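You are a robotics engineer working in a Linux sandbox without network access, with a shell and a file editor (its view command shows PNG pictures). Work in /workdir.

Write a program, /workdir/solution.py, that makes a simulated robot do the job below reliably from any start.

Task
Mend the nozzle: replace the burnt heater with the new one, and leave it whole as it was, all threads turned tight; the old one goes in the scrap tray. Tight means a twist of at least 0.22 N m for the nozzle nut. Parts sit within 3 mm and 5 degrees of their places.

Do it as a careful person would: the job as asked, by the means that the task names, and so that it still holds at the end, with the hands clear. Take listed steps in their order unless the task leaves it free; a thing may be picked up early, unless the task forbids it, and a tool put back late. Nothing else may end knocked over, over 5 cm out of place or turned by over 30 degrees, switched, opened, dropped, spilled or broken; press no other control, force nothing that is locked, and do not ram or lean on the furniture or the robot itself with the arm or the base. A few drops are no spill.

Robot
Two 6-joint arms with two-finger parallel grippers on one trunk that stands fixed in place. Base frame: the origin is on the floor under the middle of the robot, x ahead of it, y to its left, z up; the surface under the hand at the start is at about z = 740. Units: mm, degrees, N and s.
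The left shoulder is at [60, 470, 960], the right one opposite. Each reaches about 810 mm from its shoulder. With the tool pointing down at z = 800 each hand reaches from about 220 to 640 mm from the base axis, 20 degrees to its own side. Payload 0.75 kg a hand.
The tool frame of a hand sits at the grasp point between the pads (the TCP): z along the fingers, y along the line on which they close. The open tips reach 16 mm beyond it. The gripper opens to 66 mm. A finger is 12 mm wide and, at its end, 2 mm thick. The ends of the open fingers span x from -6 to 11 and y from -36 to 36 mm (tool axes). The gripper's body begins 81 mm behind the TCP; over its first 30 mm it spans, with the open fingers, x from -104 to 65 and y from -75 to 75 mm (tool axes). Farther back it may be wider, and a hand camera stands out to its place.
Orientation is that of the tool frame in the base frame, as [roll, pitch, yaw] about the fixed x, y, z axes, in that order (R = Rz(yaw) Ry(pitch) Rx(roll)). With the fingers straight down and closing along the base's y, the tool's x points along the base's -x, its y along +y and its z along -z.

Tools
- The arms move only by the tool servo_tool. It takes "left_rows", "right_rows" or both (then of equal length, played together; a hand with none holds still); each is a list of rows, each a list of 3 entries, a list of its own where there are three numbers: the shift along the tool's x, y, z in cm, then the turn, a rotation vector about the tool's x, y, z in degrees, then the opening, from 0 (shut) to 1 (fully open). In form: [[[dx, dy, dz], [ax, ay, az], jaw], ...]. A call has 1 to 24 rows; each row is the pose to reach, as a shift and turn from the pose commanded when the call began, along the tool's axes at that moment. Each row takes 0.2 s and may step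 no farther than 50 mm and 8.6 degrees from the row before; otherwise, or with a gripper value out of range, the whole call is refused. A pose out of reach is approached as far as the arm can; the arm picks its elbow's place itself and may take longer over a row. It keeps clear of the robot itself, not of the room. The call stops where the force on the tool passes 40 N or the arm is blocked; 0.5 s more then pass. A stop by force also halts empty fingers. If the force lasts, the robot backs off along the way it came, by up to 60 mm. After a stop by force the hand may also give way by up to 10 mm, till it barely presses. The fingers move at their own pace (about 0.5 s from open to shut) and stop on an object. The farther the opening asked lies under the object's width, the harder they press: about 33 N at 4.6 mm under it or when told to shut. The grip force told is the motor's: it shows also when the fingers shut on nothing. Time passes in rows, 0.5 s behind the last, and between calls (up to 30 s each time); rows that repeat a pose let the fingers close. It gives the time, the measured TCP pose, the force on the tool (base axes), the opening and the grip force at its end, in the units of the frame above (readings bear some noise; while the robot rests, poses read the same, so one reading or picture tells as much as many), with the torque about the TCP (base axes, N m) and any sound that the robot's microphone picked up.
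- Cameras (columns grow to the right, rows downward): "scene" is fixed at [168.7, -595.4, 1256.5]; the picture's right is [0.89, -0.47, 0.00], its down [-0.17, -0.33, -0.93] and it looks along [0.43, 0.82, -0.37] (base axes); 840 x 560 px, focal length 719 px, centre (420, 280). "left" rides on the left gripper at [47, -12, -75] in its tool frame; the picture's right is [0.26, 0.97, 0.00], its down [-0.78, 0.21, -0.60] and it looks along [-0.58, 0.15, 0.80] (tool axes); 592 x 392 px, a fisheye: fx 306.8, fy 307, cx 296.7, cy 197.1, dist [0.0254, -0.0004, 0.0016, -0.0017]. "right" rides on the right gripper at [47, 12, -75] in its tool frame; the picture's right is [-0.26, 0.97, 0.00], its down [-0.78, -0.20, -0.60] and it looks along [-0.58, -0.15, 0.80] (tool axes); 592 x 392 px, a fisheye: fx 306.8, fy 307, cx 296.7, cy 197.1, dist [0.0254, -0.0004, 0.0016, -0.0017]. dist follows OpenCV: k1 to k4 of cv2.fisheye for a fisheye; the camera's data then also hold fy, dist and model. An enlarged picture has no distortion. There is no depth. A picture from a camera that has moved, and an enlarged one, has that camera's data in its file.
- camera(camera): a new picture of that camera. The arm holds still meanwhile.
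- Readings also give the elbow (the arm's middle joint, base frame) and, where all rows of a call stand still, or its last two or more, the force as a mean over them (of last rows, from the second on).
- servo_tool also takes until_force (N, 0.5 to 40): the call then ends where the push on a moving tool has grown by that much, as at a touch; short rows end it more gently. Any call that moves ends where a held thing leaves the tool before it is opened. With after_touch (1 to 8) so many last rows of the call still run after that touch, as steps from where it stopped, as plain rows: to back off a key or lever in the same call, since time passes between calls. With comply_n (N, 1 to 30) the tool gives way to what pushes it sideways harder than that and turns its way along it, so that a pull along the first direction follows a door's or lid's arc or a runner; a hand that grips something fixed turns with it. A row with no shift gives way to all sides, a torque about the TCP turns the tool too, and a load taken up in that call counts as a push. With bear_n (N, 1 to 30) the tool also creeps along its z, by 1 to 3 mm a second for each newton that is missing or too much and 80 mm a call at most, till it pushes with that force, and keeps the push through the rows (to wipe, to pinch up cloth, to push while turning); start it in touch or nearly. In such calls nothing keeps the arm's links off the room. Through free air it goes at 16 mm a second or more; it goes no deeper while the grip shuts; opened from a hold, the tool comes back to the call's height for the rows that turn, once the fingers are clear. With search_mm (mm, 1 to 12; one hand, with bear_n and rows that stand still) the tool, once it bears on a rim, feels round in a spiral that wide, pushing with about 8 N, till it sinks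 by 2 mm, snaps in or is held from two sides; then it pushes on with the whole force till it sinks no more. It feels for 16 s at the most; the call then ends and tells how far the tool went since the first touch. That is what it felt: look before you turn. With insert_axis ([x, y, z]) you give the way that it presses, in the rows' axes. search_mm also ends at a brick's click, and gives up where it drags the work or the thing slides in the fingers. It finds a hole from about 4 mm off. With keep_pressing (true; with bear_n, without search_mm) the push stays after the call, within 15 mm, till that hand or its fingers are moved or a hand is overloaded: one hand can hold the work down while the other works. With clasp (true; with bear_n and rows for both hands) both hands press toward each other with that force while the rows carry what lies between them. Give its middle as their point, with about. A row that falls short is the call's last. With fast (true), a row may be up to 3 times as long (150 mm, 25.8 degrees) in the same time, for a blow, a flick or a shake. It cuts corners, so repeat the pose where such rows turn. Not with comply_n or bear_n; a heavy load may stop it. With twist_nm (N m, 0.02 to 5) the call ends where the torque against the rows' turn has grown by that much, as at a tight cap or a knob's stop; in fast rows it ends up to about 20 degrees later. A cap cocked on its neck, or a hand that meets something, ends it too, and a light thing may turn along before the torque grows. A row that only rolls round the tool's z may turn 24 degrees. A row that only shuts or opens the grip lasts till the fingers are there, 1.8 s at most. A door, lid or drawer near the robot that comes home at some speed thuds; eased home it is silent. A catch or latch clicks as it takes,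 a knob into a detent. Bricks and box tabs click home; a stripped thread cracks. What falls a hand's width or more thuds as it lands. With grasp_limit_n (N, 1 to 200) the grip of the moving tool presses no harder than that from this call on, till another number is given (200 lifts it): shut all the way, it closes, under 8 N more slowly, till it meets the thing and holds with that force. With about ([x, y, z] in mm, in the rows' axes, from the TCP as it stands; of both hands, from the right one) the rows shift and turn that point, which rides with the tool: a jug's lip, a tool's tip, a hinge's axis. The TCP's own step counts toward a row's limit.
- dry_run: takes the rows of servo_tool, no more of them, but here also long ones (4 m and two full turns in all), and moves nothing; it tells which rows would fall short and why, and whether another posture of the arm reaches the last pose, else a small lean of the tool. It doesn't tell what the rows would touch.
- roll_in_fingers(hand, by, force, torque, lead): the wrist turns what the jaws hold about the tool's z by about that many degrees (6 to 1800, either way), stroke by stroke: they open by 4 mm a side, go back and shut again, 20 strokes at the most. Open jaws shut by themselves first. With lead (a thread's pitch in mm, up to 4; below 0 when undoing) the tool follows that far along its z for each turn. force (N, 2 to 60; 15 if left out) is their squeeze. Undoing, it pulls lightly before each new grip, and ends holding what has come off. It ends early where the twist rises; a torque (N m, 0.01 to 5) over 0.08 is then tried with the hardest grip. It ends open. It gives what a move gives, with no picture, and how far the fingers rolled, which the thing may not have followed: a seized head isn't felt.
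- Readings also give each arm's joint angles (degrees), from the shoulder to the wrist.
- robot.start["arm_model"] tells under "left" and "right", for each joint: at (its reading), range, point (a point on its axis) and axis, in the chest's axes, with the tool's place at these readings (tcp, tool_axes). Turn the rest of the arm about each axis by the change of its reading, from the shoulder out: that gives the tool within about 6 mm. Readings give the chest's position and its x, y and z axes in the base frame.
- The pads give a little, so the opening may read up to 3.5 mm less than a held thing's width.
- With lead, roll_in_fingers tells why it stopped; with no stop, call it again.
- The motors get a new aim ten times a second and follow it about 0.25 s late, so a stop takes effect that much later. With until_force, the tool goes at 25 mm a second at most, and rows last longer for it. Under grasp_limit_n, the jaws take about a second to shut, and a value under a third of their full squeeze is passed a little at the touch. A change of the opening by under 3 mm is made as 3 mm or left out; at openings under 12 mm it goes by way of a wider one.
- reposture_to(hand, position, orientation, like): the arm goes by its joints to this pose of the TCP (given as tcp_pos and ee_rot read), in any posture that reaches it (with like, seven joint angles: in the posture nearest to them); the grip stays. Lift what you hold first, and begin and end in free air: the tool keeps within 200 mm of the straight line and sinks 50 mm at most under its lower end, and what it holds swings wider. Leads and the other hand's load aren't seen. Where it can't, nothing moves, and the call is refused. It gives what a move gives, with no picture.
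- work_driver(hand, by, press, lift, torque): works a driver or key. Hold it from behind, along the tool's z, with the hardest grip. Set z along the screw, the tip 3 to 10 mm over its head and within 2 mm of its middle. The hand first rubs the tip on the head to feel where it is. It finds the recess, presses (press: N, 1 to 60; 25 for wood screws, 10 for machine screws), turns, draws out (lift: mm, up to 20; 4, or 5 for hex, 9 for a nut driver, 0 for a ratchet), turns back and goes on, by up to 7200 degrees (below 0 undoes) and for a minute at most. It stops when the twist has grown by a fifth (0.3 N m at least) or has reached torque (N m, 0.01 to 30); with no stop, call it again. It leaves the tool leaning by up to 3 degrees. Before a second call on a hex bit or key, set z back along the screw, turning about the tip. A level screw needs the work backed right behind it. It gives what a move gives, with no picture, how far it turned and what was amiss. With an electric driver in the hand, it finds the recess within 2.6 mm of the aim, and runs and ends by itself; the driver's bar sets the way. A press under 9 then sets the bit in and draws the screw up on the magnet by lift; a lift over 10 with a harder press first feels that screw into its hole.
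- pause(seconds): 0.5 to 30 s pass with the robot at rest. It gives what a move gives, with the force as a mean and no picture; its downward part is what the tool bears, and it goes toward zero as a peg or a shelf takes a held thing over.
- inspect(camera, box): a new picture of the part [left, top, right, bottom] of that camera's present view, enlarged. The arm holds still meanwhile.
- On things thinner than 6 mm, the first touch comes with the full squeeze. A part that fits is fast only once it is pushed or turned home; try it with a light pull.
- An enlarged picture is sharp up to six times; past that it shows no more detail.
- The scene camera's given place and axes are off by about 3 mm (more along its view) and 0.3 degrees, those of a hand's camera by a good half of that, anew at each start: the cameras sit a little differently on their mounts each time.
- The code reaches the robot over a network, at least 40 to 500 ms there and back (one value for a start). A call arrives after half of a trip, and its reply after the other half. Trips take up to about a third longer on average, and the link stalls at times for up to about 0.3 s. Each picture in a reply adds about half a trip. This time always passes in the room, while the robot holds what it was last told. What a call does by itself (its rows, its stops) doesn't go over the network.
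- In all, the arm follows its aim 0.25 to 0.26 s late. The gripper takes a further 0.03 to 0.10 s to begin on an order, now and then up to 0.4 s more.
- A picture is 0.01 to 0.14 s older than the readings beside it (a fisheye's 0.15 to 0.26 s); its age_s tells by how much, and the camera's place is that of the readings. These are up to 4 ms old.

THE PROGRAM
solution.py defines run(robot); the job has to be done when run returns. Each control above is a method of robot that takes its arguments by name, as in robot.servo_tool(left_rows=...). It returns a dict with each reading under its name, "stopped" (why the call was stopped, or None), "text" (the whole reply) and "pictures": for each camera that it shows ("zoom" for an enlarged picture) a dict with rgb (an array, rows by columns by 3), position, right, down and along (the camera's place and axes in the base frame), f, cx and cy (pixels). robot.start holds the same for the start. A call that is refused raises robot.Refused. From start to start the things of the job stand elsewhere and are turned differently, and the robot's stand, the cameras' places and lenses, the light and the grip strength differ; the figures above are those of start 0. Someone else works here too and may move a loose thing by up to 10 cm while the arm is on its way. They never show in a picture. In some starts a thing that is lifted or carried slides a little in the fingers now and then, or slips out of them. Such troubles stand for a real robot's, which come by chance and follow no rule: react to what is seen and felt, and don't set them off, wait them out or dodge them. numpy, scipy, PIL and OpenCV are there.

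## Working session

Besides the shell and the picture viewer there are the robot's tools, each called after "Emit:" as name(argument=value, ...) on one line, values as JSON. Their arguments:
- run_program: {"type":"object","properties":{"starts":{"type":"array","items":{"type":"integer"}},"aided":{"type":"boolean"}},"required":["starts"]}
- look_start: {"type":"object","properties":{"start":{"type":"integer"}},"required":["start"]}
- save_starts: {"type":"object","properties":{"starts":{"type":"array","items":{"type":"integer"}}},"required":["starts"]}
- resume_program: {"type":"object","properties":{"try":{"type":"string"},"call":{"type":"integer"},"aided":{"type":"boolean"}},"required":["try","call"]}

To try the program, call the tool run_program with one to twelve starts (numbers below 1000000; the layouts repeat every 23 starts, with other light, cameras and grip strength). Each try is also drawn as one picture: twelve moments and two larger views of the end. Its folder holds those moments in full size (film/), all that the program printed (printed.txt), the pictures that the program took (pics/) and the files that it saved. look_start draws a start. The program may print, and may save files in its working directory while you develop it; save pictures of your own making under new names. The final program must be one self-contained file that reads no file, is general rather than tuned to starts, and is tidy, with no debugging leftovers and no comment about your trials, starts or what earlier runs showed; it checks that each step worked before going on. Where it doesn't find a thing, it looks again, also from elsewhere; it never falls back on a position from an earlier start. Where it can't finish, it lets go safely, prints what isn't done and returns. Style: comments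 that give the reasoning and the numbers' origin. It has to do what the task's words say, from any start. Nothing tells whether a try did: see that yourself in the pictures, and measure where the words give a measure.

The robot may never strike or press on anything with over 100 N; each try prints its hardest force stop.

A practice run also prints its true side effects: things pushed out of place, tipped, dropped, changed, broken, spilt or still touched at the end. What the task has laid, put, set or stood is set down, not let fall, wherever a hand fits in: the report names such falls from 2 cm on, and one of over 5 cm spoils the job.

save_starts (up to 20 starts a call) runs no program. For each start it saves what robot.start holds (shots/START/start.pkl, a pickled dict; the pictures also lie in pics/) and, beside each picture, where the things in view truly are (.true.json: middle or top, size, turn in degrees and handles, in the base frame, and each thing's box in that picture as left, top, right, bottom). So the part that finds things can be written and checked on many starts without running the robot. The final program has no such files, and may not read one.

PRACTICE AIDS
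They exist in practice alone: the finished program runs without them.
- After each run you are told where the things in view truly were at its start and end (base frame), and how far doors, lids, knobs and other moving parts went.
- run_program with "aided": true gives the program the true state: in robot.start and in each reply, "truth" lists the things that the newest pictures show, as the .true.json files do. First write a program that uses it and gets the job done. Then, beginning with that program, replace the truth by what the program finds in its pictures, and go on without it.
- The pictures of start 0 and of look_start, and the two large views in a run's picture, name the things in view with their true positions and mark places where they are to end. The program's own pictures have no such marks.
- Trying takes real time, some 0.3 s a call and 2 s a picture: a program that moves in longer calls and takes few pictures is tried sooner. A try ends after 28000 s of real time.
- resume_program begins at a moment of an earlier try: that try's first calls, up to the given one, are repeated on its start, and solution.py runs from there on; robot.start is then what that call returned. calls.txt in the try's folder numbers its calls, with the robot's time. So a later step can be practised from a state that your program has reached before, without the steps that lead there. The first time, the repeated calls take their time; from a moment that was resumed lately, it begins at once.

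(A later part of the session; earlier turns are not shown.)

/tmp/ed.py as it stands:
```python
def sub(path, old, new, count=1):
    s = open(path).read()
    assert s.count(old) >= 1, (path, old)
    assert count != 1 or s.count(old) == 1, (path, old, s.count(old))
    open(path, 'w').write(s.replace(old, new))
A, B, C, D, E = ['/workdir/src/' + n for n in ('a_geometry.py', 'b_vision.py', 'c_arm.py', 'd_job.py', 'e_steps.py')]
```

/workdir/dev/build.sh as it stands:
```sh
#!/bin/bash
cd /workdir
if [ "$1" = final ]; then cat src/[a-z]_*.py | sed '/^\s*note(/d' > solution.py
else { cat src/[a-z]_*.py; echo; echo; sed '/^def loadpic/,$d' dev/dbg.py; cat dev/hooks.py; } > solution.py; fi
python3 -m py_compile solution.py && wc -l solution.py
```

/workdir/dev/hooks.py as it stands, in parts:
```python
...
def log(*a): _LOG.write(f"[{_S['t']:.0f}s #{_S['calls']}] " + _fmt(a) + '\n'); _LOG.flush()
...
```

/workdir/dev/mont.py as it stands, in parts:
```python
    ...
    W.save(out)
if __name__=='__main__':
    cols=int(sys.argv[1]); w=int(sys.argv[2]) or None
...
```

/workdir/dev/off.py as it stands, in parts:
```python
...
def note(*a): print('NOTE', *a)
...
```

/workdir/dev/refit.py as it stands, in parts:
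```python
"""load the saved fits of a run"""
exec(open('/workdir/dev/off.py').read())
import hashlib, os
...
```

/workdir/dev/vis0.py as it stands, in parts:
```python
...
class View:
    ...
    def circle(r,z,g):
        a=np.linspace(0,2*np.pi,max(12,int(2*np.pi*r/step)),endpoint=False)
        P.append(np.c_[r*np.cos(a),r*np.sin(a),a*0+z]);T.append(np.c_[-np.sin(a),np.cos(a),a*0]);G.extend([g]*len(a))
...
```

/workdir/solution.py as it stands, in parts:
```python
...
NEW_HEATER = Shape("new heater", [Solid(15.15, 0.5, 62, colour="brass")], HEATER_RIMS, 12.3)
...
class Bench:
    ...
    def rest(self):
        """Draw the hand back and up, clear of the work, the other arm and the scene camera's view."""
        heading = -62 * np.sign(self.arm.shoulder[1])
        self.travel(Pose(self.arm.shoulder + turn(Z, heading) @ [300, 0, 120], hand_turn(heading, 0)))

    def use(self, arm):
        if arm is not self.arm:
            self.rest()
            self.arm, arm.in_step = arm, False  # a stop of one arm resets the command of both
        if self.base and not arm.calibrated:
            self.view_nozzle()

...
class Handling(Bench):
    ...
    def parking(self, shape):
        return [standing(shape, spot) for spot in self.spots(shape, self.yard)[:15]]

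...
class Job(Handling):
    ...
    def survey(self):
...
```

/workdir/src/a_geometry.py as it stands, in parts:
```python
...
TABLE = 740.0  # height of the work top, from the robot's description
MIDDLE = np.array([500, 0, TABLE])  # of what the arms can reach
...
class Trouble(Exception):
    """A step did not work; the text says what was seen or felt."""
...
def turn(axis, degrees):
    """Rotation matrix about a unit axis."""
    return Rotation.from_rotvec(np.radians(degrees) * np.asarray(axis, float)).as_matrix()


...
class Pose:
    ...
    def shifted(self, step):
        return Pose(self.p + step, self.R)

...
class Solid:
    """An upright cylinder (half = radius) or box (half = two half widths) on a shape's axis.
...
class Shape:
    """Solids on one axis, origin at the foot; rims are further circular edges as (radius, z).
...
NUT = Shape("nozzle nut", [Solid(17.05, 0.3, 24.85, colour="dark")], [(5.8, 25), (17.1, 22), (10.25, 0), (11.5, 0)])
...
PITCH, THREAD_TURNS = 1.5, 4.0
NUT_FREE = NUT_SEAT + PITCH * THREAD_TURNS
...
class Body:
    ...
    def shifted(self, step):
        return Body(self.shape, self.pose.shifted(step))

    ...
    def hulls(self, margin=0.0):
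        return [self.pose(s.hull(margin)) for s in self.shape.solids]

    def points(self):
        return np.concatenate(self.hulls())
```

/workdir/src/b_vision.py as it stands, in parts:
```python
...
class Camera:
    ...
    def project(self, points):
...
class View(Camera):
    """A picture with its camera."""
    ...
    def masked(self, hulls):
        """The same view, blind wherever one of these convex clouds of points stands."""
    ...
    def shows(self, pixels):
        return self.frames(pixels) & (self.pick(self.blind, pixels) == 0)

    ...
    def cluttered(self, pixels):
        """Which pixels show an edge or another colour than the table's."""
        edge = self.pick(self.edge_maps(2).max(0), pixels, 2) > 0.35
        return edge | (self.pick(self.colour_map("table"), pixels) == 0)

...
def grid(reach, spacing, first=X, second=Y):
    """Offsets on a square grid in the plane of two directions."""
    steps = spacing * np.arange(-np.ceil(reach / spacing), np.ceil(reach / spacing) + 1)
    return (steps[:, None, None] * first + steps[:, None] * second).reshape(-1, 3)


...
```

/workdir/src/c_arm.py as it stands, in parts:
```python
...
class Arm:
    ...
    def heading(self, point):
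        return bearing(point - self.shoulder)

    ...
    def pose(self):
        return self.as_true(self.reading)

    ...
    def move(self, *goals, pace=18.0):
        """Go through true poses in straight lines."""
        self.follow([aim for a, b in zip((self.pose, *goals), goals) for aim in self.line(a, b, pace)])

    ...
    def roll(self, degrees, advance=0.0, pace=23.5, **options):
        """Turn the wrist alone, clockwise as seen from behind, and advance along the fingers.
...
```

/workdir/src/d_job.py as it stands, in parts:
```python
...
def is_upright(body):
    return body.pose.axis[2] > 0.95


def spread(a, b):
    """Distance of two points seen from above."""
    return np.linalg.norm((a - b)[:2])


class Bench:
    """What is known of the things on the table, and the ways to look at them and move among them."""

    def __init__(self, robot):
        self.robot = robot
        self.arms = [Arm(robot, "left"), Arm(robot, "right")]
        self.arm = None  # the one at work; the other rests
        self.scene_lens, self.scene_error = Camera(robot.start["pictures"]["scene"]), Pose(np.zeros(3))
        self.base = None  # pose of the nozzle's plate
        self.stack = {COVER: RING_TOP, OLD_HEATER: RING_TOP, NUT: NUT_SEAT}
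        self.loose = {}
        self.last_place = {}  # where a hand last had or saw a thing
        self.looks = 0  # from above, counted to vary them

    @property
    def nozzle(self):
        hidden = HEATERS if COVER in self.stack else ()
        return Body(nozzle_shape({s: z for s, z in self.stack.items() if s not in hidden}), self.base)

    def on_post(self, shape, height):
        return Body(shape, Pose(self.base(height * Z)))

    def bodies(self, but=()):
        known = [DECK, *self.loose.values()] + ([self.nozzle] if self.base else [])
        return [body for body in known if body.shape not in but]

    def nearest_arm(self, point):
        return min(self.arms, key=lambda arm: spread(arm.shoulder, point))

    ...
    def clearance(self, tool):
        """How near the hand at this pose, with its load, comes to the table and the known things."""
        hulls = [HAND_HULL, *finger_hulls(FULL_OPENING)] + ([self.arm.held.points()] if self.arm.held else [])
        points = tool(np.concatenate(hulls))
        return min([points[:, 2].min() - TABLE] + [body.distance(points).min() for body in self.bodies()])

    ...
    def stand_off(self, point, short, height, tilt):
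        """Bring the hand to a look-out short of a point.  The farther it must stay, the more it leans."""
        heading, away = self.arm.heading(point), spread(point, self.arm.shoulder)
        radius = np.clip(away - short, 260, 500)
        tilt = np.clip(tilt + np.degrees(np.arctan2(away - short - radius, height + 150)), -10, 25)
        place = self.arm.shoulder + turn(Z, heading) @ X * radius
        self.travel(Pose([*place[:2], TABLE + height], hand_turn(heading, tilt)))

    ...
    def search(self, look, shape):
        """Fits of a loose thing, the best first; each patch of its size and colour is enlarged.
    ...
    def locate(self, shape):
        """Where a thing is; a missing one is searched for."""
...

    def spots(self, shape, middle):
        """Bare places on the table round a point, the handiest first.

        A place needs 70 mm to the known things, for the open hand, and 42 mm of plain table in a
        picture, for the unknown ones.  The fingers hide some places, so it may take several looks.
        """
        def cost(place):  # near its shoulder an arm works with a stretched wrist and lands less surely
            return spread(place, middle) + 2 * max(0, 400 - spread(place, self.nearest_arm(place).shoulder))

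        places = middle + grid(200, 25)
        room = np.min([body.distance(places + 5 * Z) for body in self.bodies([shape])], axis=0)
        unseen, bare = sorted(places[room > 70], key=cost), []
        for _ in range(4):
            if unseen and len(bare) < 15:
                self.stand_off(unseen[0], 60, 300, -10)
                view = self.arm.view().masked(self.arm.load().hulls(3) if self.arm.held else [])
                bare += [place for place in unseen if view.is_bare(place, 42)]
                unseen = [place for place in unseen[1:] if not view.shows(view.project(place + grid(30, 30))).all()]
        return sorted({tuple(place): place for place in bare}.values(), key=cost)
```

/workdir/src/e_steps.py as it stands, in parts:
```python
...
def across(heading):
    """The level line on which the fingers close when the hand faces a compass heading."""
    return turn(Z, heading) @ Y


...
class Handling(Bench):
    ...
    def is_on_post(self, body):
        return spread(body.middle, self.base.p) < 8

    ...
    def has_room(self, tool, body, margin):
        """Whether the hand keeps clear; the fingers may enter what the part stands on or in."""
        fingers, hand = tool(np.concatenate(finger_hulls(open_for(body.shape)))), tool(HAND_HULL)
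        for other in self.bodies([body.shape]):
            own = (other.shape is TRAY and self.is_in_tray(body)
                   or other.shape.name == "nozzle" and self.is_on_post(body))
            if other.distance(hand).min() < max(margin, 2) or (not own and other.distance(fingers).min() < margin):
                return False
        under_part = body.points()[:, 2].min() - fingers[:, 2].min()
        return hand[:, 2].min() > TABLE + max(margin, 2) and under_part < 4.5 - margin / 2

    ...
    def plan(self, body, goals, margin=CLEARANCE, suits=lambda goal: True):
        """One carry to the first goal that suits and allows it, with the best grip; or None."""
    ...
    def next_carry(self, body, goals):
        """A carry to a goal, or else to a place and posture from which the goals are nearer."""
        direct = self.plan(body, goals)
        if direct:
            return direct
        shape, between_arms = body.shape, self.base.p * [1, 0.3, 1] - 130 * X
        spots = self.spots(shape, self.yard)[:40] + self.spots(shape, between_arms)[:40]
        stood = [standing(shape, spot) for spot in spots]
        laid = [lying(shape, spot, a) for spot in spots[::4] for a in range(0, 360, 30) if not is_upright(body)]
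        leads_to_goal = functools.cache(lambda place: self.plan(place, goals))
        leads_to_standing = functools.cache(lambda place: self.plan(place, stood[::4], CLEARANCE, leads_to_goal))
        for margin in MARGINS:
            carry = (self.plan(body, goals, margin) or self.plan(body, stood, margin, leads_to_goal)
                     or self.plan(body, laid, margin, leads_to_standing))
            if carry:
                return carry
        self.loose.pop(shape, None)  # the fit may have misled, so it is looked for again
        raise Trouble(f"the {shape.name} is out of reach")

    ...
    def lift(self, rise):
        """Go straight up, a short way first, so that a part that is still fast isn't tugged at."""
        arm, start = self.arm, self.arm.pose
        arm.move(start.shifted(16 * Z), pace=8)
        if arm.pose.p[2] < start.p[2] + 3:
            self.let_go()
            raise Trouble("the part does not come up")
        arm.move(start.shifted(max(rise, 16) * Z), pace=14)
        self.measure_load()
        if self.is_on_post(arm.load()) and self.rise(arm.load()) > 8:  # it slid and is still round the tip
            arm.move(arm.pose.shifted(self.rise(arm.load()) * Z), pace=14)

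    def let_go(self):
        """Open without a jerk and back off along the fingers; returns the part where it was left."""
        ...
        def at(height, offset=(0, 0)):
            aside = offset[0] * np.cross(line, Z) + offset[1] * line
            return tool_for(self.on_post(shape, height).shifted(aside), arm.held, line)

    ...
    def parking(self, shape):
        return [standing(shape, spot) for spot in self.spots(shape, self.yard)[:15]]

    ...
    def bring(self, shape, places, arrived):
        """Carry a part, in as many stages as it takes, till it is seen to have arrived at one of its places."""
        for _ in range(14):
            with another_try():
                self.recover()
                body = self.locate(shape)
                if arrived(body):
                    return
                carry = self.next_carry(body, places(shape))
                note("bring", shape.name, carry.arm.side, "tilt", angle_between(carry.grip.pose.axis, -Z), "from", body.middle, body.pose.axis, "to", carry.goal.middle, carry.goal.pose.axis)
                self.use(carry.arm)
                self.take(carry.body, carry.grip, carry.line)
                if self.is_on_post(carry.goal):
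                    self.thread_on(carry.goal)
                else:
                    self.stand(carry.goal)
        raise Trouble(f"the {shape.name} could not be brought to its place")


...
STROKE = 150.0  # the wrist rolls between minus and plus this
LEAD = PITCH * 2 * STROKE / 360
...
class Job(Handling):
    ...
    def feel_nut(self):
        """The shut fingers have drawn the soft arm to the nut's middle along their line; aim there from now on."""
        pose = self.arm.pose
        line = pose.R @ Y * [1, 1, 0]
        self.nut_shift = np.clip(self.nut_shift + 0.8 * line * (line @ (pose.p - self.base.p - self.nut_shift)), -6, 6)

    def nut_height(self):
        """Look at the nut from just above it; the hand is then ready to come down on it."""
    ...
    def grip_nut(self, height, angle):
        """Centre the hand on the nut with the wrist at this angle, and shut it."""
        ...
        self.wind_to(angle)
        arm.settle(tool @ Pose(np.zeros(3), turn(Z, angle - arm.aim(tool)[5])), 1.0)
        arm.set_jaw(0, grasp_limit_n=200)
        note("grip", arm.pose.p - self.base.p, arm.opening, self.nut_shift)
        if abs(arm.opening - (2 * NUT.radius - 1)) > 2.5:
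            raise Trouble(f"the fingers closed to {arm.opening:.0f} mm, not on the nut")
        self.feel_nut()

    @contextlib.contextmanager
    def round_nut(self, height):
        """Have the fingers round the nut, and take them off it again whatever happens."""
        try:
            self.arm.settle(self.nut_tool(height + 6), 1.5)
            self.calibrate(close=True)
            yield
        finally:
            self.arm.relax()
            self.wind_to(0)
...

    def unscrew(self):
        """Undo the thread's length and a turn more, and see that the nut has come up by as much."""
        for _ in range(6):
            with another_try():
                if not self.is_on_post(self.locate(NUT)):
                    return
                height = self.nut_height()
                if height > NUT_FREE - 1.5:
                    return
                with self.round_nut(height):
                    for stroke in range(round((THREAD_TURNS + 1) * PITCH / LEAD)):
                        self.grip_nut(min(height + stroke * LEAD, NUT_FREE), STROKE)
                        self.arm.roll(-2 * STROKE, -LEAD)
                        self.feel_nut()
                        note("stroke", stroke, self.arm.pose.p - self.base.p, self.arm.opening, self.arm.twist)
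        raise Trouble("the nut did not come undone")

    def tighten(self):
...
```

View /tmp/m.png

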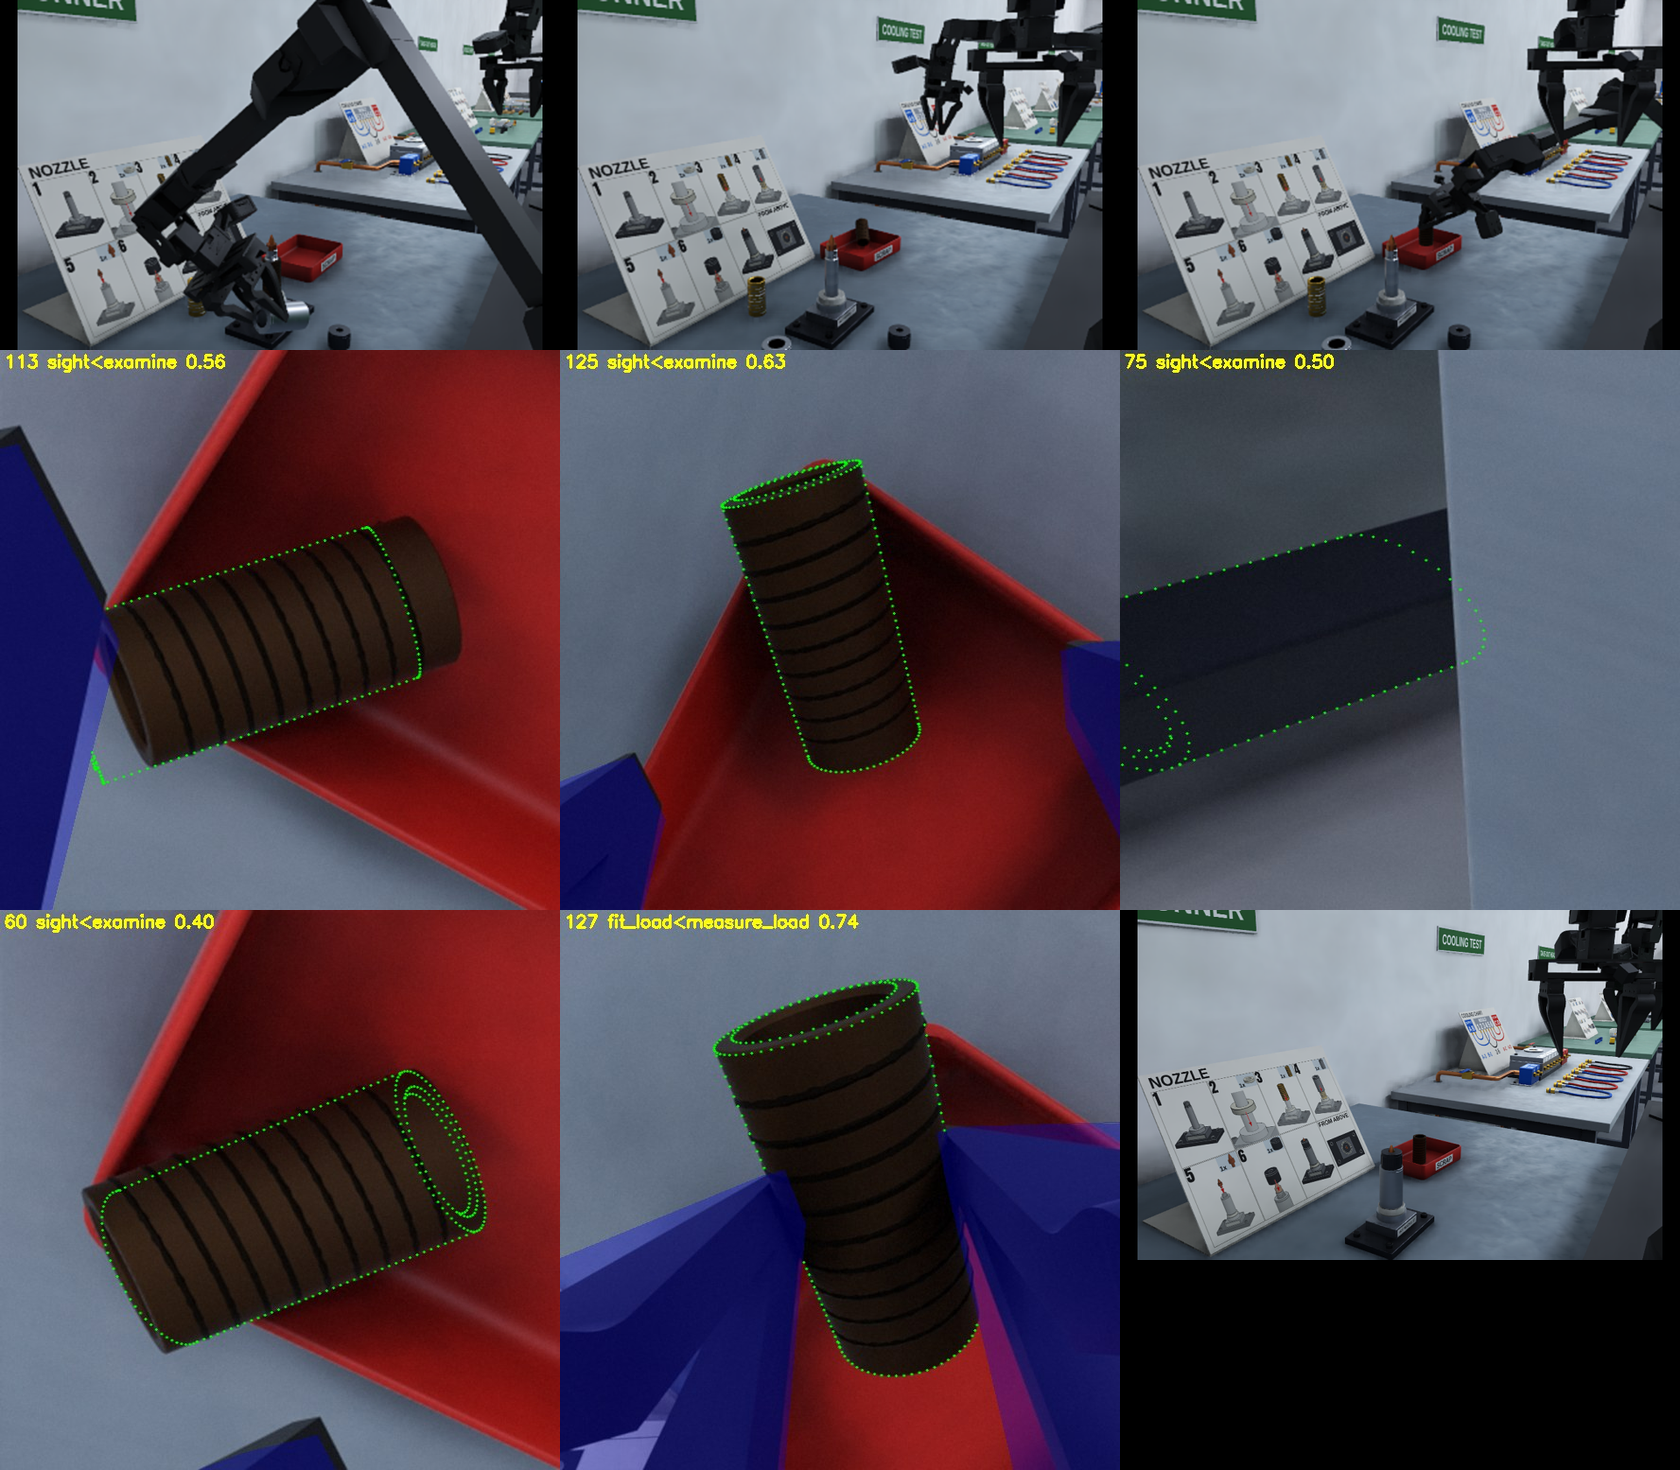

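```bash
cd /workdir; python3 - <<'E'
import re,glob,collections,numpy as np
R=collections.defaultdict(list)
for f in sorted(glob.glob('runs/0[12][0-9]_*/log.txt')):
    if int(f[5:8])<17: continue
    last=None;first=False
    for l in open(f):
        m=re.search(r'NOTE bring (\w+ \w+) (\w+) tilt (\S+) from \[(.*?)\]',l)
        if m: last=(m[1], float(m[4].split()[2])>815); first=True
        m=re.search(r'follow lift<take (\d+) at \[(.*?)\] miss \[(.*?)\]',l)
        if m and first and last:
            first=False; R[last].append((16-float(m[3].split()[2]),f[5:-8]))
for k,v in R.items():
    v.sort(); print(k,len(v),[(round(a,1),b) for a,b in v[:4]],'median',round(np.median([a for a,_ in v]),1))
E
grep -n -E "NOTE|STOPPED|lift<take" runs/022_start168/log.txt | grep -v "stroke\|NOTE grip" | cut -c1-190 | head -50
```

```text
('nozzle nut', False) 39 [(10.1, '019_start7'), (11.4, '020_start110'), (12.1, '021_start119'), (12.1, '021_start145')] median 13.3
('cover tube', False) 48 [(7.8, '019_start2'), (8.5, '019_start2'), (11.0, '019_start14'), (11.3, '020_start110')] median 12.8
('new heater', False) 72 [(3.6, '020_start105'), (5.7, '022_start163'), (5.9, '021_start118'), (6.2, '021_start119')] median 12.2
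('nozzle nut', True) 44 [(3.0, '022_start168'), (3.5, '022_start168'), (3.6, '022_start168'), (3.7, '022_start168')] median 10.4
('cover tube', True) 33 [(7.2, '020_start103'), (7.4, '021_start117'), (7.8, '020_start101'), (7.9, '020_start100')] median 9.7
('burnt heater', True) 33 [(7.9, '021_start132'), (8.0, '020_start109'), (8.5, '020_start101'), (8.6, '021_start118')] median 10.1
('burnt heater', False) 21 [(4.4, '022_start161'), (5.1, '020_start102'), (6.9, '022_start161'), (7.3, '021_start148')] median 9.4
22:[59s #22] NOTE on post nozzle nut 119.09
55:[172s #67] NOTE on post nozzle nut 125.32
57:[186s #69] NOTE bring nozzle nut right tilt 15.00 from [ 489.81 -147.39  877.82] [0. 0. 1.] to [ 369.86 -212.45  752.5 ] [0. 0. 1.]
62:[206s #74]   follow lift<take 4 at [ 488.17 -148.12  897.79] miss [ 1.4 -0.3  3.9] way [ 0 -1 -1  1  1  0] lag [ 0.05 -2.89 -0.86  0.33  0.03 -0.17]
63:[208s #75] STOPPED stopped in row 6 (right hand): the held thing left the tool; the commanded pose is now the measured one ['left_ft_force: [-0.1, 0.2, -0.5]', 'left_opening: 66.0', 'left
64:[208s #75] NOTE TROUBLE the right arm did not get there (stopped in row 6 (right hand): the held thing left the tool; the commanded pose is now the measured one)
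70:[219s #83] NOTE on post nozzle nut 124.78
72:[228s #85] NOTE bring nozzle nut right tilt 15.00 from [ 489.81 -147.39  877.28] [0. 0. 1.] to [ 369.86 -212.45  752.5 ] [0. 0. 1.]
79:[251s #92]   follow lift<take 4 at [ 488.89 -148.19  896.6 ] miss [1.66 0.38 4.  ] way [ 0 -1 -1  1  1  0] lag [-0.09 -2.96 -0.74  0.16 -0.2   0.09]
80:[253s #93] NOTE INJECT drop nozzle nut [  0.36  -1.26 165.18]
81:[256s #95] NOTE TROUBLE injected
87:[265s #102] NOTE on post nozzle nut 125.02
89:[274s #104] NOTE bring nozzle nut right tilt 15.00 from [ 489.81 -147.39  877.52] [0. 0. 1.] to [ 369.86 -212.45  752.5 ] [0. 0. 1.]
94:[289s #109]   follow lift<take 4 at [ 488.19 -148.28  896.71] miss [ 1.18 -0.26  3.8 ] way [ 0 -1 -1  1  1  0] lag [ 0.01 -2.98 -0.67  0.18 -0.15 -0.35]
95:[290s #110] NOTE INJECT drop nozzle nut [ -1.46  -1.04 137.71]
96:[293s #112] NOTE TROUBLE injected
97:[297s #114] STOPPED stopped in row 7 (right hand): the held thing left the tool; the commanded pose is now the measured one ['left_ft_force: [0.0, 0.6, 0.6]', 'left_opening: 66.0', 'left_
98:[297s #114] NOTE TROUBLE the right arm did not get there (stopped in row 7 (right hand): the held thing left the tool; the commanded pose is now the measured one)
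104:[308s #122] NOTE on post nozzle nut 124.99
106:[317s #124] NOTE bring nozzle nut right tilt 15.00 from [ 489.81 -147.39  877.49] [0. 0. 1.] to [ 369.86 -212.45  752.5 ] [0. 0. 1.]
111:[334s #129]   follow lift<take 4 at [ 487.43 -148.91  888.98] miss [ 2.66 -0.13 12.1 ] way [ 0 -1 -1  1  1  0] lag [ 0.01 -3.64 -1.13  0.34  0.32 -0.39]
112:[336s #130] STOPPED stopped in row 6 (right hand): the force on the tool passed its limit at 43 N (the readings are from after the stop); the commanded pose is now the measured one ['lef
113:[336s #130] NOTE TROUBLE the right arm did not get there (stopped in row 6 (right hand): the force on the tool passed its limit at 43 N (the readings are from after the stop); the comman
114:[340s #132] STOPPED stopped in row 8 (right hand): the held thing left the tool; the commanded pose is now the measured one ['left_ft_force: [0.1, -0.2, 0.4]', 'left_opening: 66.0', 'lef
115:[340s #132] NOTE TROUBLE the right arm did not get there (stopped in row 8 (right hand): the held thing left the tool; the commanded pose is now the measured one)
121:[351s #140] NOTE on post nozzle nut 124.29
123:[360s #142] NOTE bring nozzle nut right tilt 15.00 from [ 489.81 -147.39  876.79] [0. 0. 1.] to [ 369.86 -212.45  752.5 ] [0. 0. 1.]
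128:[379s #147]   follow lift<take 4 at [ 487.36 -150.17  888.27] miss [ 2.28  0.54 11.5 ] way [ 0 -1 -1 -1  1  0] lag [ 0.18 -3.68 -0.93  0.04  0.17  0.31]
129:[382s #148]   follow lift<take 5 at [ 483.86 -155.57  898.27] miss [ 8.32  2.75 30.21] way [ 1 -1 -1  0  1  1] lag [ 0.29 -5.25 -1.57  0.56 -0.42 -0.14]
130:[382s #148] NOTE TROUBLE the fingers are 31 mm apart and don't hold the nozzle nut
136:[392s #155] NOTE on post nozzle nut 124.14
138:[400s #157] NOTE bring nozzle nut right tilt 15.00 from [ 489.81 -147.39  876.64] [0. 0. 1.] to [ 369.86 -212.45  752.5 ] [0. 0. 1.]
144:[418s #163]   follow lift<take 4 at [ 488.23 -148.88  887.51] miss [ 2.1  0.3 13. ] way [ 0 -1 -1 -1  1  0] lag [-0.09 -3.57 -1.49  0.01  1.04  0.08]
145:[420s #164] NOTE INJECT drop nozzle nut [ -3.95  -4.07 133.27]
146:[423s #166] NOTE TROUBLE injected
152:[432s #173] NOTE on post nozzle nut 124.56
154:[441s #175] NOTE bring nozzle nut right tilt 15.00 from [ 489.81 -147.39  877.06] [0. 0. 1.] to [ 369.86 -212.45  752.5 ] [0. 0. 1.]
161:[465s #182]   follow lift<take 4 at [ 488.89 -148.32  889.74] miss [ 2.2  0.6 12.3] way [ 0 -1 -1 -1  1  0] lag [-0.05 -3.7  -1.06 -0.07  0.38  0.2 ]
162:[467s #183] STOPPED stopped in row 4 (right hand): the force on the tool passed its limit at 46 N (the readings are from after the stop); the commanded pose is now the measured one ['lef
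163:[467s #183] NOTE TROUBLE the right arm did not get there (stopped in row 4 (right hand): the force on the tool passed its limit at 46 N (the readings are from after the stop); the comman
164:[471s #185] STOPPED stopped in row 9 (right hand): the held thing left the tool; the commanded pose is now the measured one ['left_ft_force: [0.8, 0.8, 0.1]', 'left_opening: 66.0', 'left
165:[471s #185] NOTE TROUBLE the right arm did not get there (stopped in row 9 (right hand): the held thing left the tool; the commanded pose is now the measured one)
171:[482s #193] NOTE on post nozzle nut 124.25
173:[491s #195] NOTE bring nozzle nut right tilt 15.00 from [ 489.81 -147.39  876.75] [0. 0. 1.] to [ 369.86 -212.45  752.5 ] [0. 0. 1.]
179:[509s #201]   follow lift<take 4 at [ 485.63 -149.03  887.35] miss [ 2.3  -0.61 11.9 ] way [ 0 -1 -1  1  1 -1] lag [-0.12 -3.61 -1.15 -0.27  0.49 -0.11]
180:[511s #202] STOPPED stopped in row 6 (right hand): the force on the tool passed its limit at 42 N (the readings are from after the stop); the commanded pose is now the measured one ['lef
181:[511s #202] NOTE TROUBLE the right arm did not get there (stopped in row 6 (right hand): the force on the tool passed its limit at 42 N (the readings are from after the stop); the comman
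182:[515s #204] STOPPED stopped in row 8 (right hand): the force on the tool passed its limit at 40 N (the readings are from after the stop); the commanded pose is now the measured one ['lef
183:[515s #204] NOTE TROUBLE the right arm did not get there (stopped in row 8 (right hand): the force on the tool passed its limit at 40 N (the readings are from after the stop); the comman
189:[526s #212] NOTE on post nozzle nut 124.41
```

```bash
cd /workdir; rm -rf /tmp/src_022; cp -r src /tmp/src_022; python3 - <<'E'
exec(open('/tmp/ed.py').read())
sub(A, '''@contextlib.contextmanager
def another_try''', '''class Stuck(Trouble):
    """A part does not come off the post at a light pull."""


@contextlib.contextmanager
def another_try''')

# ---- stuck nut
sub(E, '''        """Go straight up, a short way first, so that a part that is still fast isn't tugged at."""
        arm, start = self.arm, self.arm.pose
        arm.move(start.shifted(16 * Z), pace=8)
        if arm.pose.p[2] < start.p[2] + 3:
            self.let_go()
            raise Trouble("the part does not come up")
        arm.move(start.shifted(max(rise, 16) * Z), pace=14)
''', '''        """Go straight up, a short way first, so that a part that is still fast isn't tugged at.

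        With a free part the hand stays up to 9 mm under its aim; held fast, it gives by a quarter of the way.
        """
        arm, start, load = self.arm, self.arm.pose, self.arm.load()
        arm.move(start.shifted(24 * Z), pace=8)
        if self.is_on_post(load) and arm.pose.p[2] < start.p[2] + 11:
            self.let_go()
            raise Stuck(f"the {load.shape.name} does not come up")
        arm.move(start.shifted(max(rise, 24) * Z), pace=14)
''')
sub(E, '''    def unscrew(self):
        """Undo the thread's length and a turn more, and see that the nut has come up by as much."""
''', '''    def undo(self, height):
        """Turn the nut back by what is left of the thread, and by a turn more."""
        with self.round_nut(height):
            for stroke in range(max(2, round((NUT_FREE + PITCH - height) / LEAD + 0.25))):
                self.grip_nut(min(height + stroke * LEAD, NUT_FREE), STROKE)
                self.arm.roll(-2 * STROKE, -LEAD)
                self.feel_nut()
                note("stroke", stroke, self.arm.pose.p - self.base.p, self.arm.opening, self.arm.twist)

    def unscrew(self):
        """Undo the nut till it is seen to have come up by the thread's length."""
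''')
sub(E, '''                with self.round_nut(height):
                    for stroke in range(round((THREAD_TURNS + 1) * PITCH / LEAD)):
                        self.grip_nut(min(height + stroke * LEAD, NUT_FREE), STROKE)
                        self.arm.roll(-2 * STROKE, -LEAD)
                        self.feel_nut()
                        note("stroke", stroke, self.arm.pose.p - self.base.p, self.arm.opening, self.arm.twist)
        raise Trouble("the nut did not come undone")
''', '''                self.undo(height)
        raise Trouble("the nut did not come undone")

    def take(self, body, grip, line):
        """A nut that falls back on the thread can catch in it again; then it is undone for the next try."""
        try:
            super().take(body, grip, line)
        except Stuck:
            if body.shape is NUT and self.is_on_post(self.locate(NUT)):
                self.undo(self.nut_height())
            raise
''')

# ---- yard per arm
sub(E, '''    @property
    def yard(self):
        """Where parts are put down meanwhile: between the nozzle and its arm."""
        return self.base.p - 150 * turn(Z, self.nearest_arm(self.base.p).heading(self.base.p)) @ X
''', '''    def yard(self, arm):
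        """Where an arm puts parts down meanwhile: on its way to the nozzle, and within easy reach."""
        short = max(150, spread(self.base.p, arm.shoulder) - 520)
        return self.base.p - short * turn(Z, arm.heading(self.base.p)) @ X
''')
sub(E, "self.spots(shape, self.yard)[:40] + ", "self.spots(shape, self.yard(self.nearest_arm(self.base.p)))[:40] + ")
sub(E, "self.spots(shape, self.yard)[:15]", "self.spots(shape, self.yard(self.arm))[:15]")

# ---- clutter
sub(D, '''class Bench:
''', '''class Clutter:
    """What stands on the table besides the known things, as far as pictures from above have shown it.

    A thing also hides the table behind it, so only what no picture shows as bare counts.  Its
    height doesn't show; it is taken to be somewhat over that of the tallest part.
    """
    step, shape = 5, Shape("clutter", [Solid(5, 0, 85)])
    places = MIDDLE + grid(700, step)
    side = round(np.sqrt(len(places)))

    def __init__(self):
        self.seen, self.bare = np.zeros((2, self.side, self.side), bool)
        self.gaps = np.full(self.bare.shape, np.inf)

    def enter(self, view):
        pixels = view.project(self.places).reshape(self.side, self.side, 2)
        seen = view.shows(pixels)
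        # Blurring drops the grain and widens a thing by what two pictures may disagree.
        taken = cv2.GaussianBlur((seen & view.cluttered(pixels)).astype(np.float32), (0, 0), 10 / self.step) > 0.15
        self.seen |= seen
        self.bare |= seen & ~taken
        self.gaps = self.step * cv2.distanceTransform((self.bare | ~self.seen).astype(np.uint8), cv2.DIST_L2, 5)

    def distance(self, points):
        cells = np.clip(np.round((points - self.places[0]) / self.step).astype(int), 0, self.side - 1)
        return np.maximum(self.gaps[cells[:, 0], cells[:, 1]], points[:, 2] - TABLE - self.shape.height)


class Bench:
''')
sub(D, '''        self.loose = {}
''', '''        self.loose, self.clutter = {}, Clutter()
''')
sub(D, '''    def nearest_arm(self, point):''', '''    def obstacles(self, but=()):
        return [self.clutter, *self.bodies(but)]

    def nearest_arm(self, point):''')
sub(D, "[body.distance(points).min() for body in self.bodies()])", "[body.distance(points).min() for body in self.obstacles()])")
sub(D, '''    def spots(self, shape, middle):''', '''    def chart(self, place, short=60):
        """Look at the table round a place and enter the clutter; returns the picture."""
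        self.stand_off(place, short, 300, -10)
        view = self.arm.view().masked(self.arm.load().hulls(3) if self.arm.held else [])
        self.clutter.enter(view.masked([hull for body in self.bodies() for hull in body.hulls(20)]))
        return view

    def spots(self, shape, middle):''')
sub(D, '''                self.stand_off(unseen[0], 60, 300, -10)
                view = self.arm.view().masked(self.arm.load().hulls(3) if self.arm.held else [])
''', '''                view = self.chart(unseen[0])
''')
sub(E, "        for other in self.bodies([body.shape]):\n            own", "        for other in self.obstacles([body.shape]):\n            own")
sub(E, '''        direct = self.plan(body, goals)
''', '''        for aside in [] if is_upright(body) else (-80, 80):  # a steep grip brings the gripper's body down low
            self.chart(body.middle + aside * across(self.arm.heading(body.middle)), 130)
        direct = self.plan(body, goals)
''')
sub(E, '''                body = self.locate(shape)
                if arrived(body):
''', '''                self.clutter = Clutter()  # a lost part may have been taken for some
                body = self.locate(shape)
                if arrived(body):
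''')
E
cat dev/dbg.py; cat dev/e9.py; cat dev/off.py
```

```text
def draw(v,bodies,scale=1):
    im=v.rgb.copy(); im[v.blind>0]=(im[v.blind>0]*0.7+np.array([0,0,70])).astype(np.uint8)
    im=cv2.resize(im,None,fx=scale,fy=scale,interpolation=cv2.INTER_CUBIC)
    for k,b in enumerate(bodies):
        if b is None: continue
        P,T,W=b.shape.outline(b.pose.inverse()(v.pose.p),max(1.5,7/scale/v.scale(b.middle))); U=v.project(b.pose(P))
        for u in U[v.shows(U)]:
            cv2.circle(im,tuple(int(x) for x in ((u+.5)*scale-.5)*16),13,[(0,255,0),(255,0,255),(0,255,255),(255,255,0)][k%4],-1,cv2.LINE_AA,4)
    return im
def loadpic(path):
    import json
    from PIL import Image
    c=json.load(open(path+'.json')); c['rgb']=np.array(Image.open(path+'.png').convert('RGB')); return c


def _drop(job, shape, k):
    """take a part and let it fall from the carrying height"""
    body = job.locate(shape); goals = job.parking(shape)[k % 5:]
    c = job.next_carry(body, goals); job.use(c.arm); job.take(c.body, c.grip, c.line)
    arm = job.arm; h = arm.heading(c.goal.middle)
    job.travel(Pose(c.goal.middle * [1, 1, 0] + [0, 0, TABLE + 205], hand_turn(h, 15 + 6 * (k % 3))))
    note('DROPPING at', arm.load().middle)
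    arm.jaw = 1.0
    try: arm.move(arm.pose.shifted(turn(Z, 70 * k + 20) @ [40, 0, 0]), pace=25)
    except Trouble: pass
    arm.opening = 0
def _run(robot):
    job = Job(robot); job.survey()
    def tell():
        r = robot.camera(camera='scene'); t = r['truth']; t = t['things'] if isinstance(t, dict) else t
        note('TRUTH', [(x['name'], x['centre'], x.get('tilt')) for x in t if x['name'] in ('new heater', 'cover tube', 'nozzle nut')])
    def cycle(shape, k):
        try:
            _drop(job, shape, k); job.take_off(shape); note('RECOVERED', shape.name); tell()
        except Trouble as t: note('FAILED', t); job.recover()
    cycle(NEW_HEATER, 0)
    job.unscrew()
    for k in (1, 2): cycle(NUT, k)
    for k in (3, 4): cycle(COVER, k)
    job.rest()
"""offline harness"""
import glob, pickle, json, sys
src = ''.join(open(f).read() for f in sorted(glob.glob('/workdir/src/[a-z]_*.py')))
def note(*a): print('NOTE', *a)
exec(compile(src, 'sol', 'exec'))
exec(open('/workdir/dev/dbg.py').read())
np.set_printoptions(precision=2, suppress=True, linewidth=200)
class Fake:
    class Refused(Exception): pass
    def __init__(s, n): s.start = pickle.load(open(f'/workdir/shots/{n}/start.pkl', 'rb'))
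def mkjob(n, nozzle, yaw=0):
    job = Job(Fake(n)); job.base = Pose([*nozzle, TABLE], turn(Z, yaw)); job.arm = job.nearest_arm(job.base.p)
    job.loose[TRAY] = standing(TRAY, job.base.p + [70, -240, 0])
    return job
```

```bash
cd /workdir; cat >> dev/hooks.py <<'E'
_enter = Clutter.enter
def enter(self, view):
    _enter(self, view); _S['c'] = _S.get('c', 0) + 1
    pickle.dump(dict(rgb=cv2.imencode('.png', view.rgb)[1], blind=cv2.imencode('.png', view.blind)[1], pose=(view.pose.p, view.pose.R), size=view.size, focal=view.focal, centre=view.centre, fisheye=view.fisheye, first=self.__dict__.setdefault('n', _S['c'])), open(f"c{_S['c']:03d}.pkl", 'wb'))
    log('chart', _S['c'], 'cells', int((self.gaps == 0).sum()))
Clutter.enter = enter
E
cat > dev/e14.py <<'E'


def _run(robot):
    job = Job(robot); job.survey()
    body = job.loose[NEW_HEATER]
    for arm in (job.arm, [a for a in job.arms if a is not job.arm][0]):
        job.use(arm); job.clutter = Clutter()
        for aside in (-80, 80): job.chart(body.middle + aside * across(job.arm.heading(body.middle)), 130)
        job.spots(NEW_HEATER, job.yard(job.nearest_arm(job.base.p))); job.spots(NEW_HEATER, job.base.p * [1, 0.3, 1] - 130 * X)
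        note('parking', arm.side, len(job.parking(NEW_HEATER)))
    job.rest()
E
dev/build.sh; cat dev/e14.py >> solution.py
```

```text
1855 solution.py
```

Emit:
run_program(starts=[169,171,168,163,166,161], aided=true)

```text
start 169: the program ran to its end; ended at 101 s after 43 calls; force stops 0; side effects: none; picture: runs/023_start169/film.png
truly, at the start (base frame, mm): insulating ring middle [490.0, -100.0, 787.0], turned -90.0 degrees; new heater middle [475.0, 112.0, 771.0], turned -154.0 degrees; cover tube middle [490.0, -100.0, 825.0], turned -90.0 degrees; copper tip middle [490.0, -100.0, 877.0], turned -90.0 degrees; nozzle nut middle [490.0, -100.0, 872.0], turned -90.0 degrees; scrap top [560.0, -340.0, 744.0], turned -90.0 degrees; geared core middle [360.0, 280.0, 780.0], turned -81.0 degrees
truly, at the end (base frame, mm): insulating ring middle [490.0, -100.0, 787.0], turned -90.0 degrees; new heater middle [475.0, 112.0, 771.0], turned -154.0 degrees; cover tube middle [490.0, -100.0, 825.0], turned -90.0 degrees; copper tip middle [490.0, -100.0, 877.0], turned -90.0 degrees; nozzle nut middle [490.0, -100.0, 872.0], turned -90.0 degrees; scrap top [560.0, -340.0, 744.0], turned -90.0 degrees; geared core middle [360.0, 280.0, 780.0], turned -81.0 degrees

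start 171: the program ran to its end; ended at 105 s after 42 calls; force stops 0; side effects: none; picture: runs/023_start171/film.png
truly, at the start (base frame, mm): insulating ring middle [540.0, 150.0, 787.0], turned -90.0 degrees; new heater middle [447.0, 72.0, 771.0], turned -127.0 degrees; cover tube middle [540.0, 150.0, 825.0], turned -90.0 degrees; copper tip middle [540.0, 150.0, 877.0], turned -90.0 degrees; nozzle nut middle [540.0, 150.0, 872.0], turned -90.0 degrees; scrap top [610.0, -90.0, 744.0], turned -90.0 degrees
truly, at the end (base frame, mm): insulating ring middle [540.0, 150.0, 787.0], turned -90.0 degrees; new heater middle [447.0, 72.0, 771.0], turned -127.0 degrees; cover tube middle [540.0, 150.0, 825.0], turned -90.0 degrees; copper tip middle [540.0, 150.0, 877.0], turned -90.0 degrees; nozzle nut middle [540.0, 150.0, 872.0], turned -90.0 degrees; scrap top [610.0, -90.0, 744.0], turned -90.0 degrees

start 168: the program ran to its end; ended at 123 s after 45 calls; force stops 0; side effects: none; picture: runs/023_start168/film.png
truly, at the start (base frame, mm): insulating ring middle [490.0, -150.0, 787.0], turned -90.0 degrees; new heater middle [529.0, 98.0, 771.0], turned 47.0 degrees; cover tube middle [490.0, -150.0, 825.0], turned -90.0 degrees; copper tip middle [490.0, -150.0, 877.0], turned -90.0 degrees; nozzle nut middle [490.0, -150.0, 872.0], turned -90.0 degrees; scrap top [560.0, -390.0, 744.0], turned -90.0 degrees; geared core middle [360.0, 230.0, 780.0], turned -81.0 degrees; tip holder middle [570.0, 220.0, 751.0], turned -90.0 degrees
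truly, at the end (base frame, mm): insulating ring middle [490.0, -150.0, 787.0], turned -90.0 degrees; new heater middle [529.0, 98.0, 771.0], turned 47.0 degrees; cover tube middle [490.0, -150.0, 825.0], turned -90.0 degrees; copper tip middle [490.0, -150.0, 877.0], turned -90.0 degrees; nozzle nut middle [490.0, -150.0, 872.0], turned -90.0 degrees; scrap top [560.0, -390.0, 744.0], turned -90.0 degrees; geared core middle [360.0, 230.0, 780.0], turned -81.0 degrees

start 163: the program ran to its end; ended at 105 s after 45 calls; force stops 0; side effects: none; picture: runs/023_start163/film.png
truly, at the start (base frame, mm): insulating ring middle [490.0, -100.0, 787.0], turned -90.0 degrees; new heater middle [553.0, 41.0, 771.0], turned 146.0 degrees; cover tube middle [490.0, -100.0, 825.0], turned -90.0 degrees; copper tip middle [490.0, -100.0, 877.0], turned -90.0 degrees; nozzle nut middle [490.0, -100.0, 872.0], turned -90.0 degrees; scrap top [560.0, -340.0, 744.0], turned -90.0 degrees; geared core middle [360.0, 280.0, 780.0], turned -81.0 degrees
truly, at the end (base frame, mm): insulating ring middle [490.0, -100.0, 787.0], turned -90.0 degrees; new heater middle [553.0, 41.0, 771.0], turned 146.0 degrees; cover tube middle [490.0, -100.0, 825.0], turned -90.0 degrees; copper tip middle [490.0, -100.0, 877.0], turned -90.0 degrees; nozzle nut middle [490.0, -100.0, 872.0], turned -90.0 degrees; scrap top [560.0, -340.0, 744.0], turned -90.0 degrees; geared core middle [360.0, 280.0, 780.0], turned -81.0 degrees

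start 166: the program ran to its end; ended at 95 s after 41 calls; force stops 0; side effects: none; picture: runs/023_start166/film.png
truly, at the start (base frame, mm): insulating ring middle [490.0, 100.0, 787.0], turned -90.0 degrees; new heater middle [455.0, 223.0, 771.0], turned 58.0 degrees; cover tube middle [490.0, 100.0, 825.0], turned -90.0 degrees; copper tip middle [490.0, 100.0, 877.0], turned -90.0 degrees; nozzle nut middle [490.0, 100.0, 872.0], turned -90.0 degrees; scrap top [560.0, -140.0, 744.0], turned -90.0 degrees; scrap tray middle [560.0, -140.0, 757.0], turned -90.0 degrees
truly, at the end (base frame, mm): insulating ring middle [490.0, 100.0, 787.0], turned -90.0 degrees; new heater middle [455.0, 223.0, 771.0], turned 58.0 degrees; cover tube middle [490.0, 100.0, 825.0], turned -90.0 degrees; copper tip middle [490.0, 100.0, 877.0], turned -90.0 degrees; nozzle nut middle [490.0, 100.0, 872.0], turned -90.0 degrees; scrap top [560.0, -140.0, 744.0], turned -90.0 degrees; geared core middle [360.0, 480.0, 780.0], turned -81.0 degrees

start 161: the program ran to its end; ended at 93 s after 41 calls; force stops 0; side effects: none; picture: runs/023_start161/film.png
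truly, at the start (base frame, mm): insulating ring middle [490.0, 200.0, 787.0], turned -90.0 degrees; new heater middle [617.0, 241.0, 771.0], turned 145.0 degrees; cover tube middle [490.0, 200.0, 825.0], turned -90.0 degrees; copper tip middle [490.0, 200.0, 877.0], turned -90.0 degrees; nozzle nut middle [490.0, 200.0, 872.0], turned -90.0 degrees; scrap top [560.0, -40.0, 744.0], turned -90.0 degrees; scrap tray middle [560.0, -40.0, 757.0], turned -90.0 degrees
truly, at the end (base frame, mm): insulating ring middle [490.0, 200.0, 787.0], turned -90.0 degrees; new heater middle [617.0, 241.0, 771.0], turned 145.0 degrees; cover tube middle [490.0, 200.0, 825.0], turned -90.0 degrees; copper tip middle [490.0, 200.0, 877.0], turned -90.0 degrees; nozzle nut middle [490.0, 200.0, 872.0], turned -90.0 degrees; scrap top [560.0, -40.0, 744.0], turned -90.0 degrees
```

```bash
cd /workdir; cat > dev/cmap.py <<'E'
exec(open('/workdir/dev/off.py').read())
from PIL import Image
def cview(f):
    d = pickle.load(open(f, 'rb')); rgb = cv2.imdecode(d['rgb'], 1); p, R = d['pose']
    v = View(dict(rgb=rgb, position=p, right=R[:, 0], down=R[:, 1], along=R[:, 2], f=d['focal'][0], fy=d['focal'][1], cx=d['centre'][0] + .5, cy=d['centre'][1] + .5, dist=d['fisheye'], model='fisheye'))
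    v.blind = cv2.imdecode(d['blind'], 0); return v, d['first']
def cimage(c, noz, title):
    im = np.zeros(c.bare.shape + (3,), np.uint8) + 60; im[c.seen] = 170; im[c.gaps == 0] = (230, 40, 40)
    im = cv2.resize(im, None, fx=2, fy=2, interpolation=cv2.INTER_NEAREST)
    def px(p): q = (np.array(p) - c.places[0][:2]) / c.step * 2 + 1; return int(q[1]), int(q[0])
    cv2.circle(im, px(np.add(noz, (-130, 380))), 8, (0, 255, 0), 1); cv2.circle(im, px(np.add(noz, (80, 370))), 12, (0, 255, 255), 1); cv2.circle(im, px(noz), 20, (0, 0, 255), 1)
    im = np.ascontiguousarray(im[130:430][::-1, ::-1]); cv2.putText(im, title, (4, 14), 0, .5, (255, 255, 0), 1); return im
NOZ = {0:(490,200),4:(490,200),12:(490,200),16:(490,200),18:(490,200),19:(490,200),10:(540,150),2:(490,-100),8:(490,-100),17:(490,-100),7:(490,-150)}
if __name__ == '__main__':
    ims = []
    for d in sys.argv[1:]:
        n = int(d.split('start')[1].strip('/')); noz = NOZ.get(n % 23, (490, 100)); groups = {}
        for f in sorted(glob.glob(d + '/c[0-9]*.pkl')):
            v, first = cview(f); groups.setdefault(first, []).append(v)
        for k, vs in groups.items():
            c = Clutter()
            for v in vs: c.enter(v)
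            ims.append(cimage(c, noz, f'{n} c{k} x{len(vs)}'))
    while len(ims) % 3: ims.append(ims[0] * 0)
    Image.fromarray(np.vstack([np.hstack(ims[i:i + 3]) for i in range(0, len(ims), 3)])).save('/tmp/m.png')
E
python3 dev/cmap.py runs/023_*; grep -h parking runs/023_*/log.txt
```

```text
[60s #25] NOTE parking left 15
[89s #40] NOTE parking right 15
[67s #29] NOTE parking right 15
[101s #44] NOTE parking left 15
[62s #25] NOTE parking left 15
[91s #40] NOTE parking right 15
[81s #29] NOTE parking right 15
[118s #44] NOTE parking left 15
[64s #27] NOTE parking right 15
[97s #42] NOTE parking left 15
[65s #26] NOTE parking left 15
[101s #41] NOTE parking right 15
```

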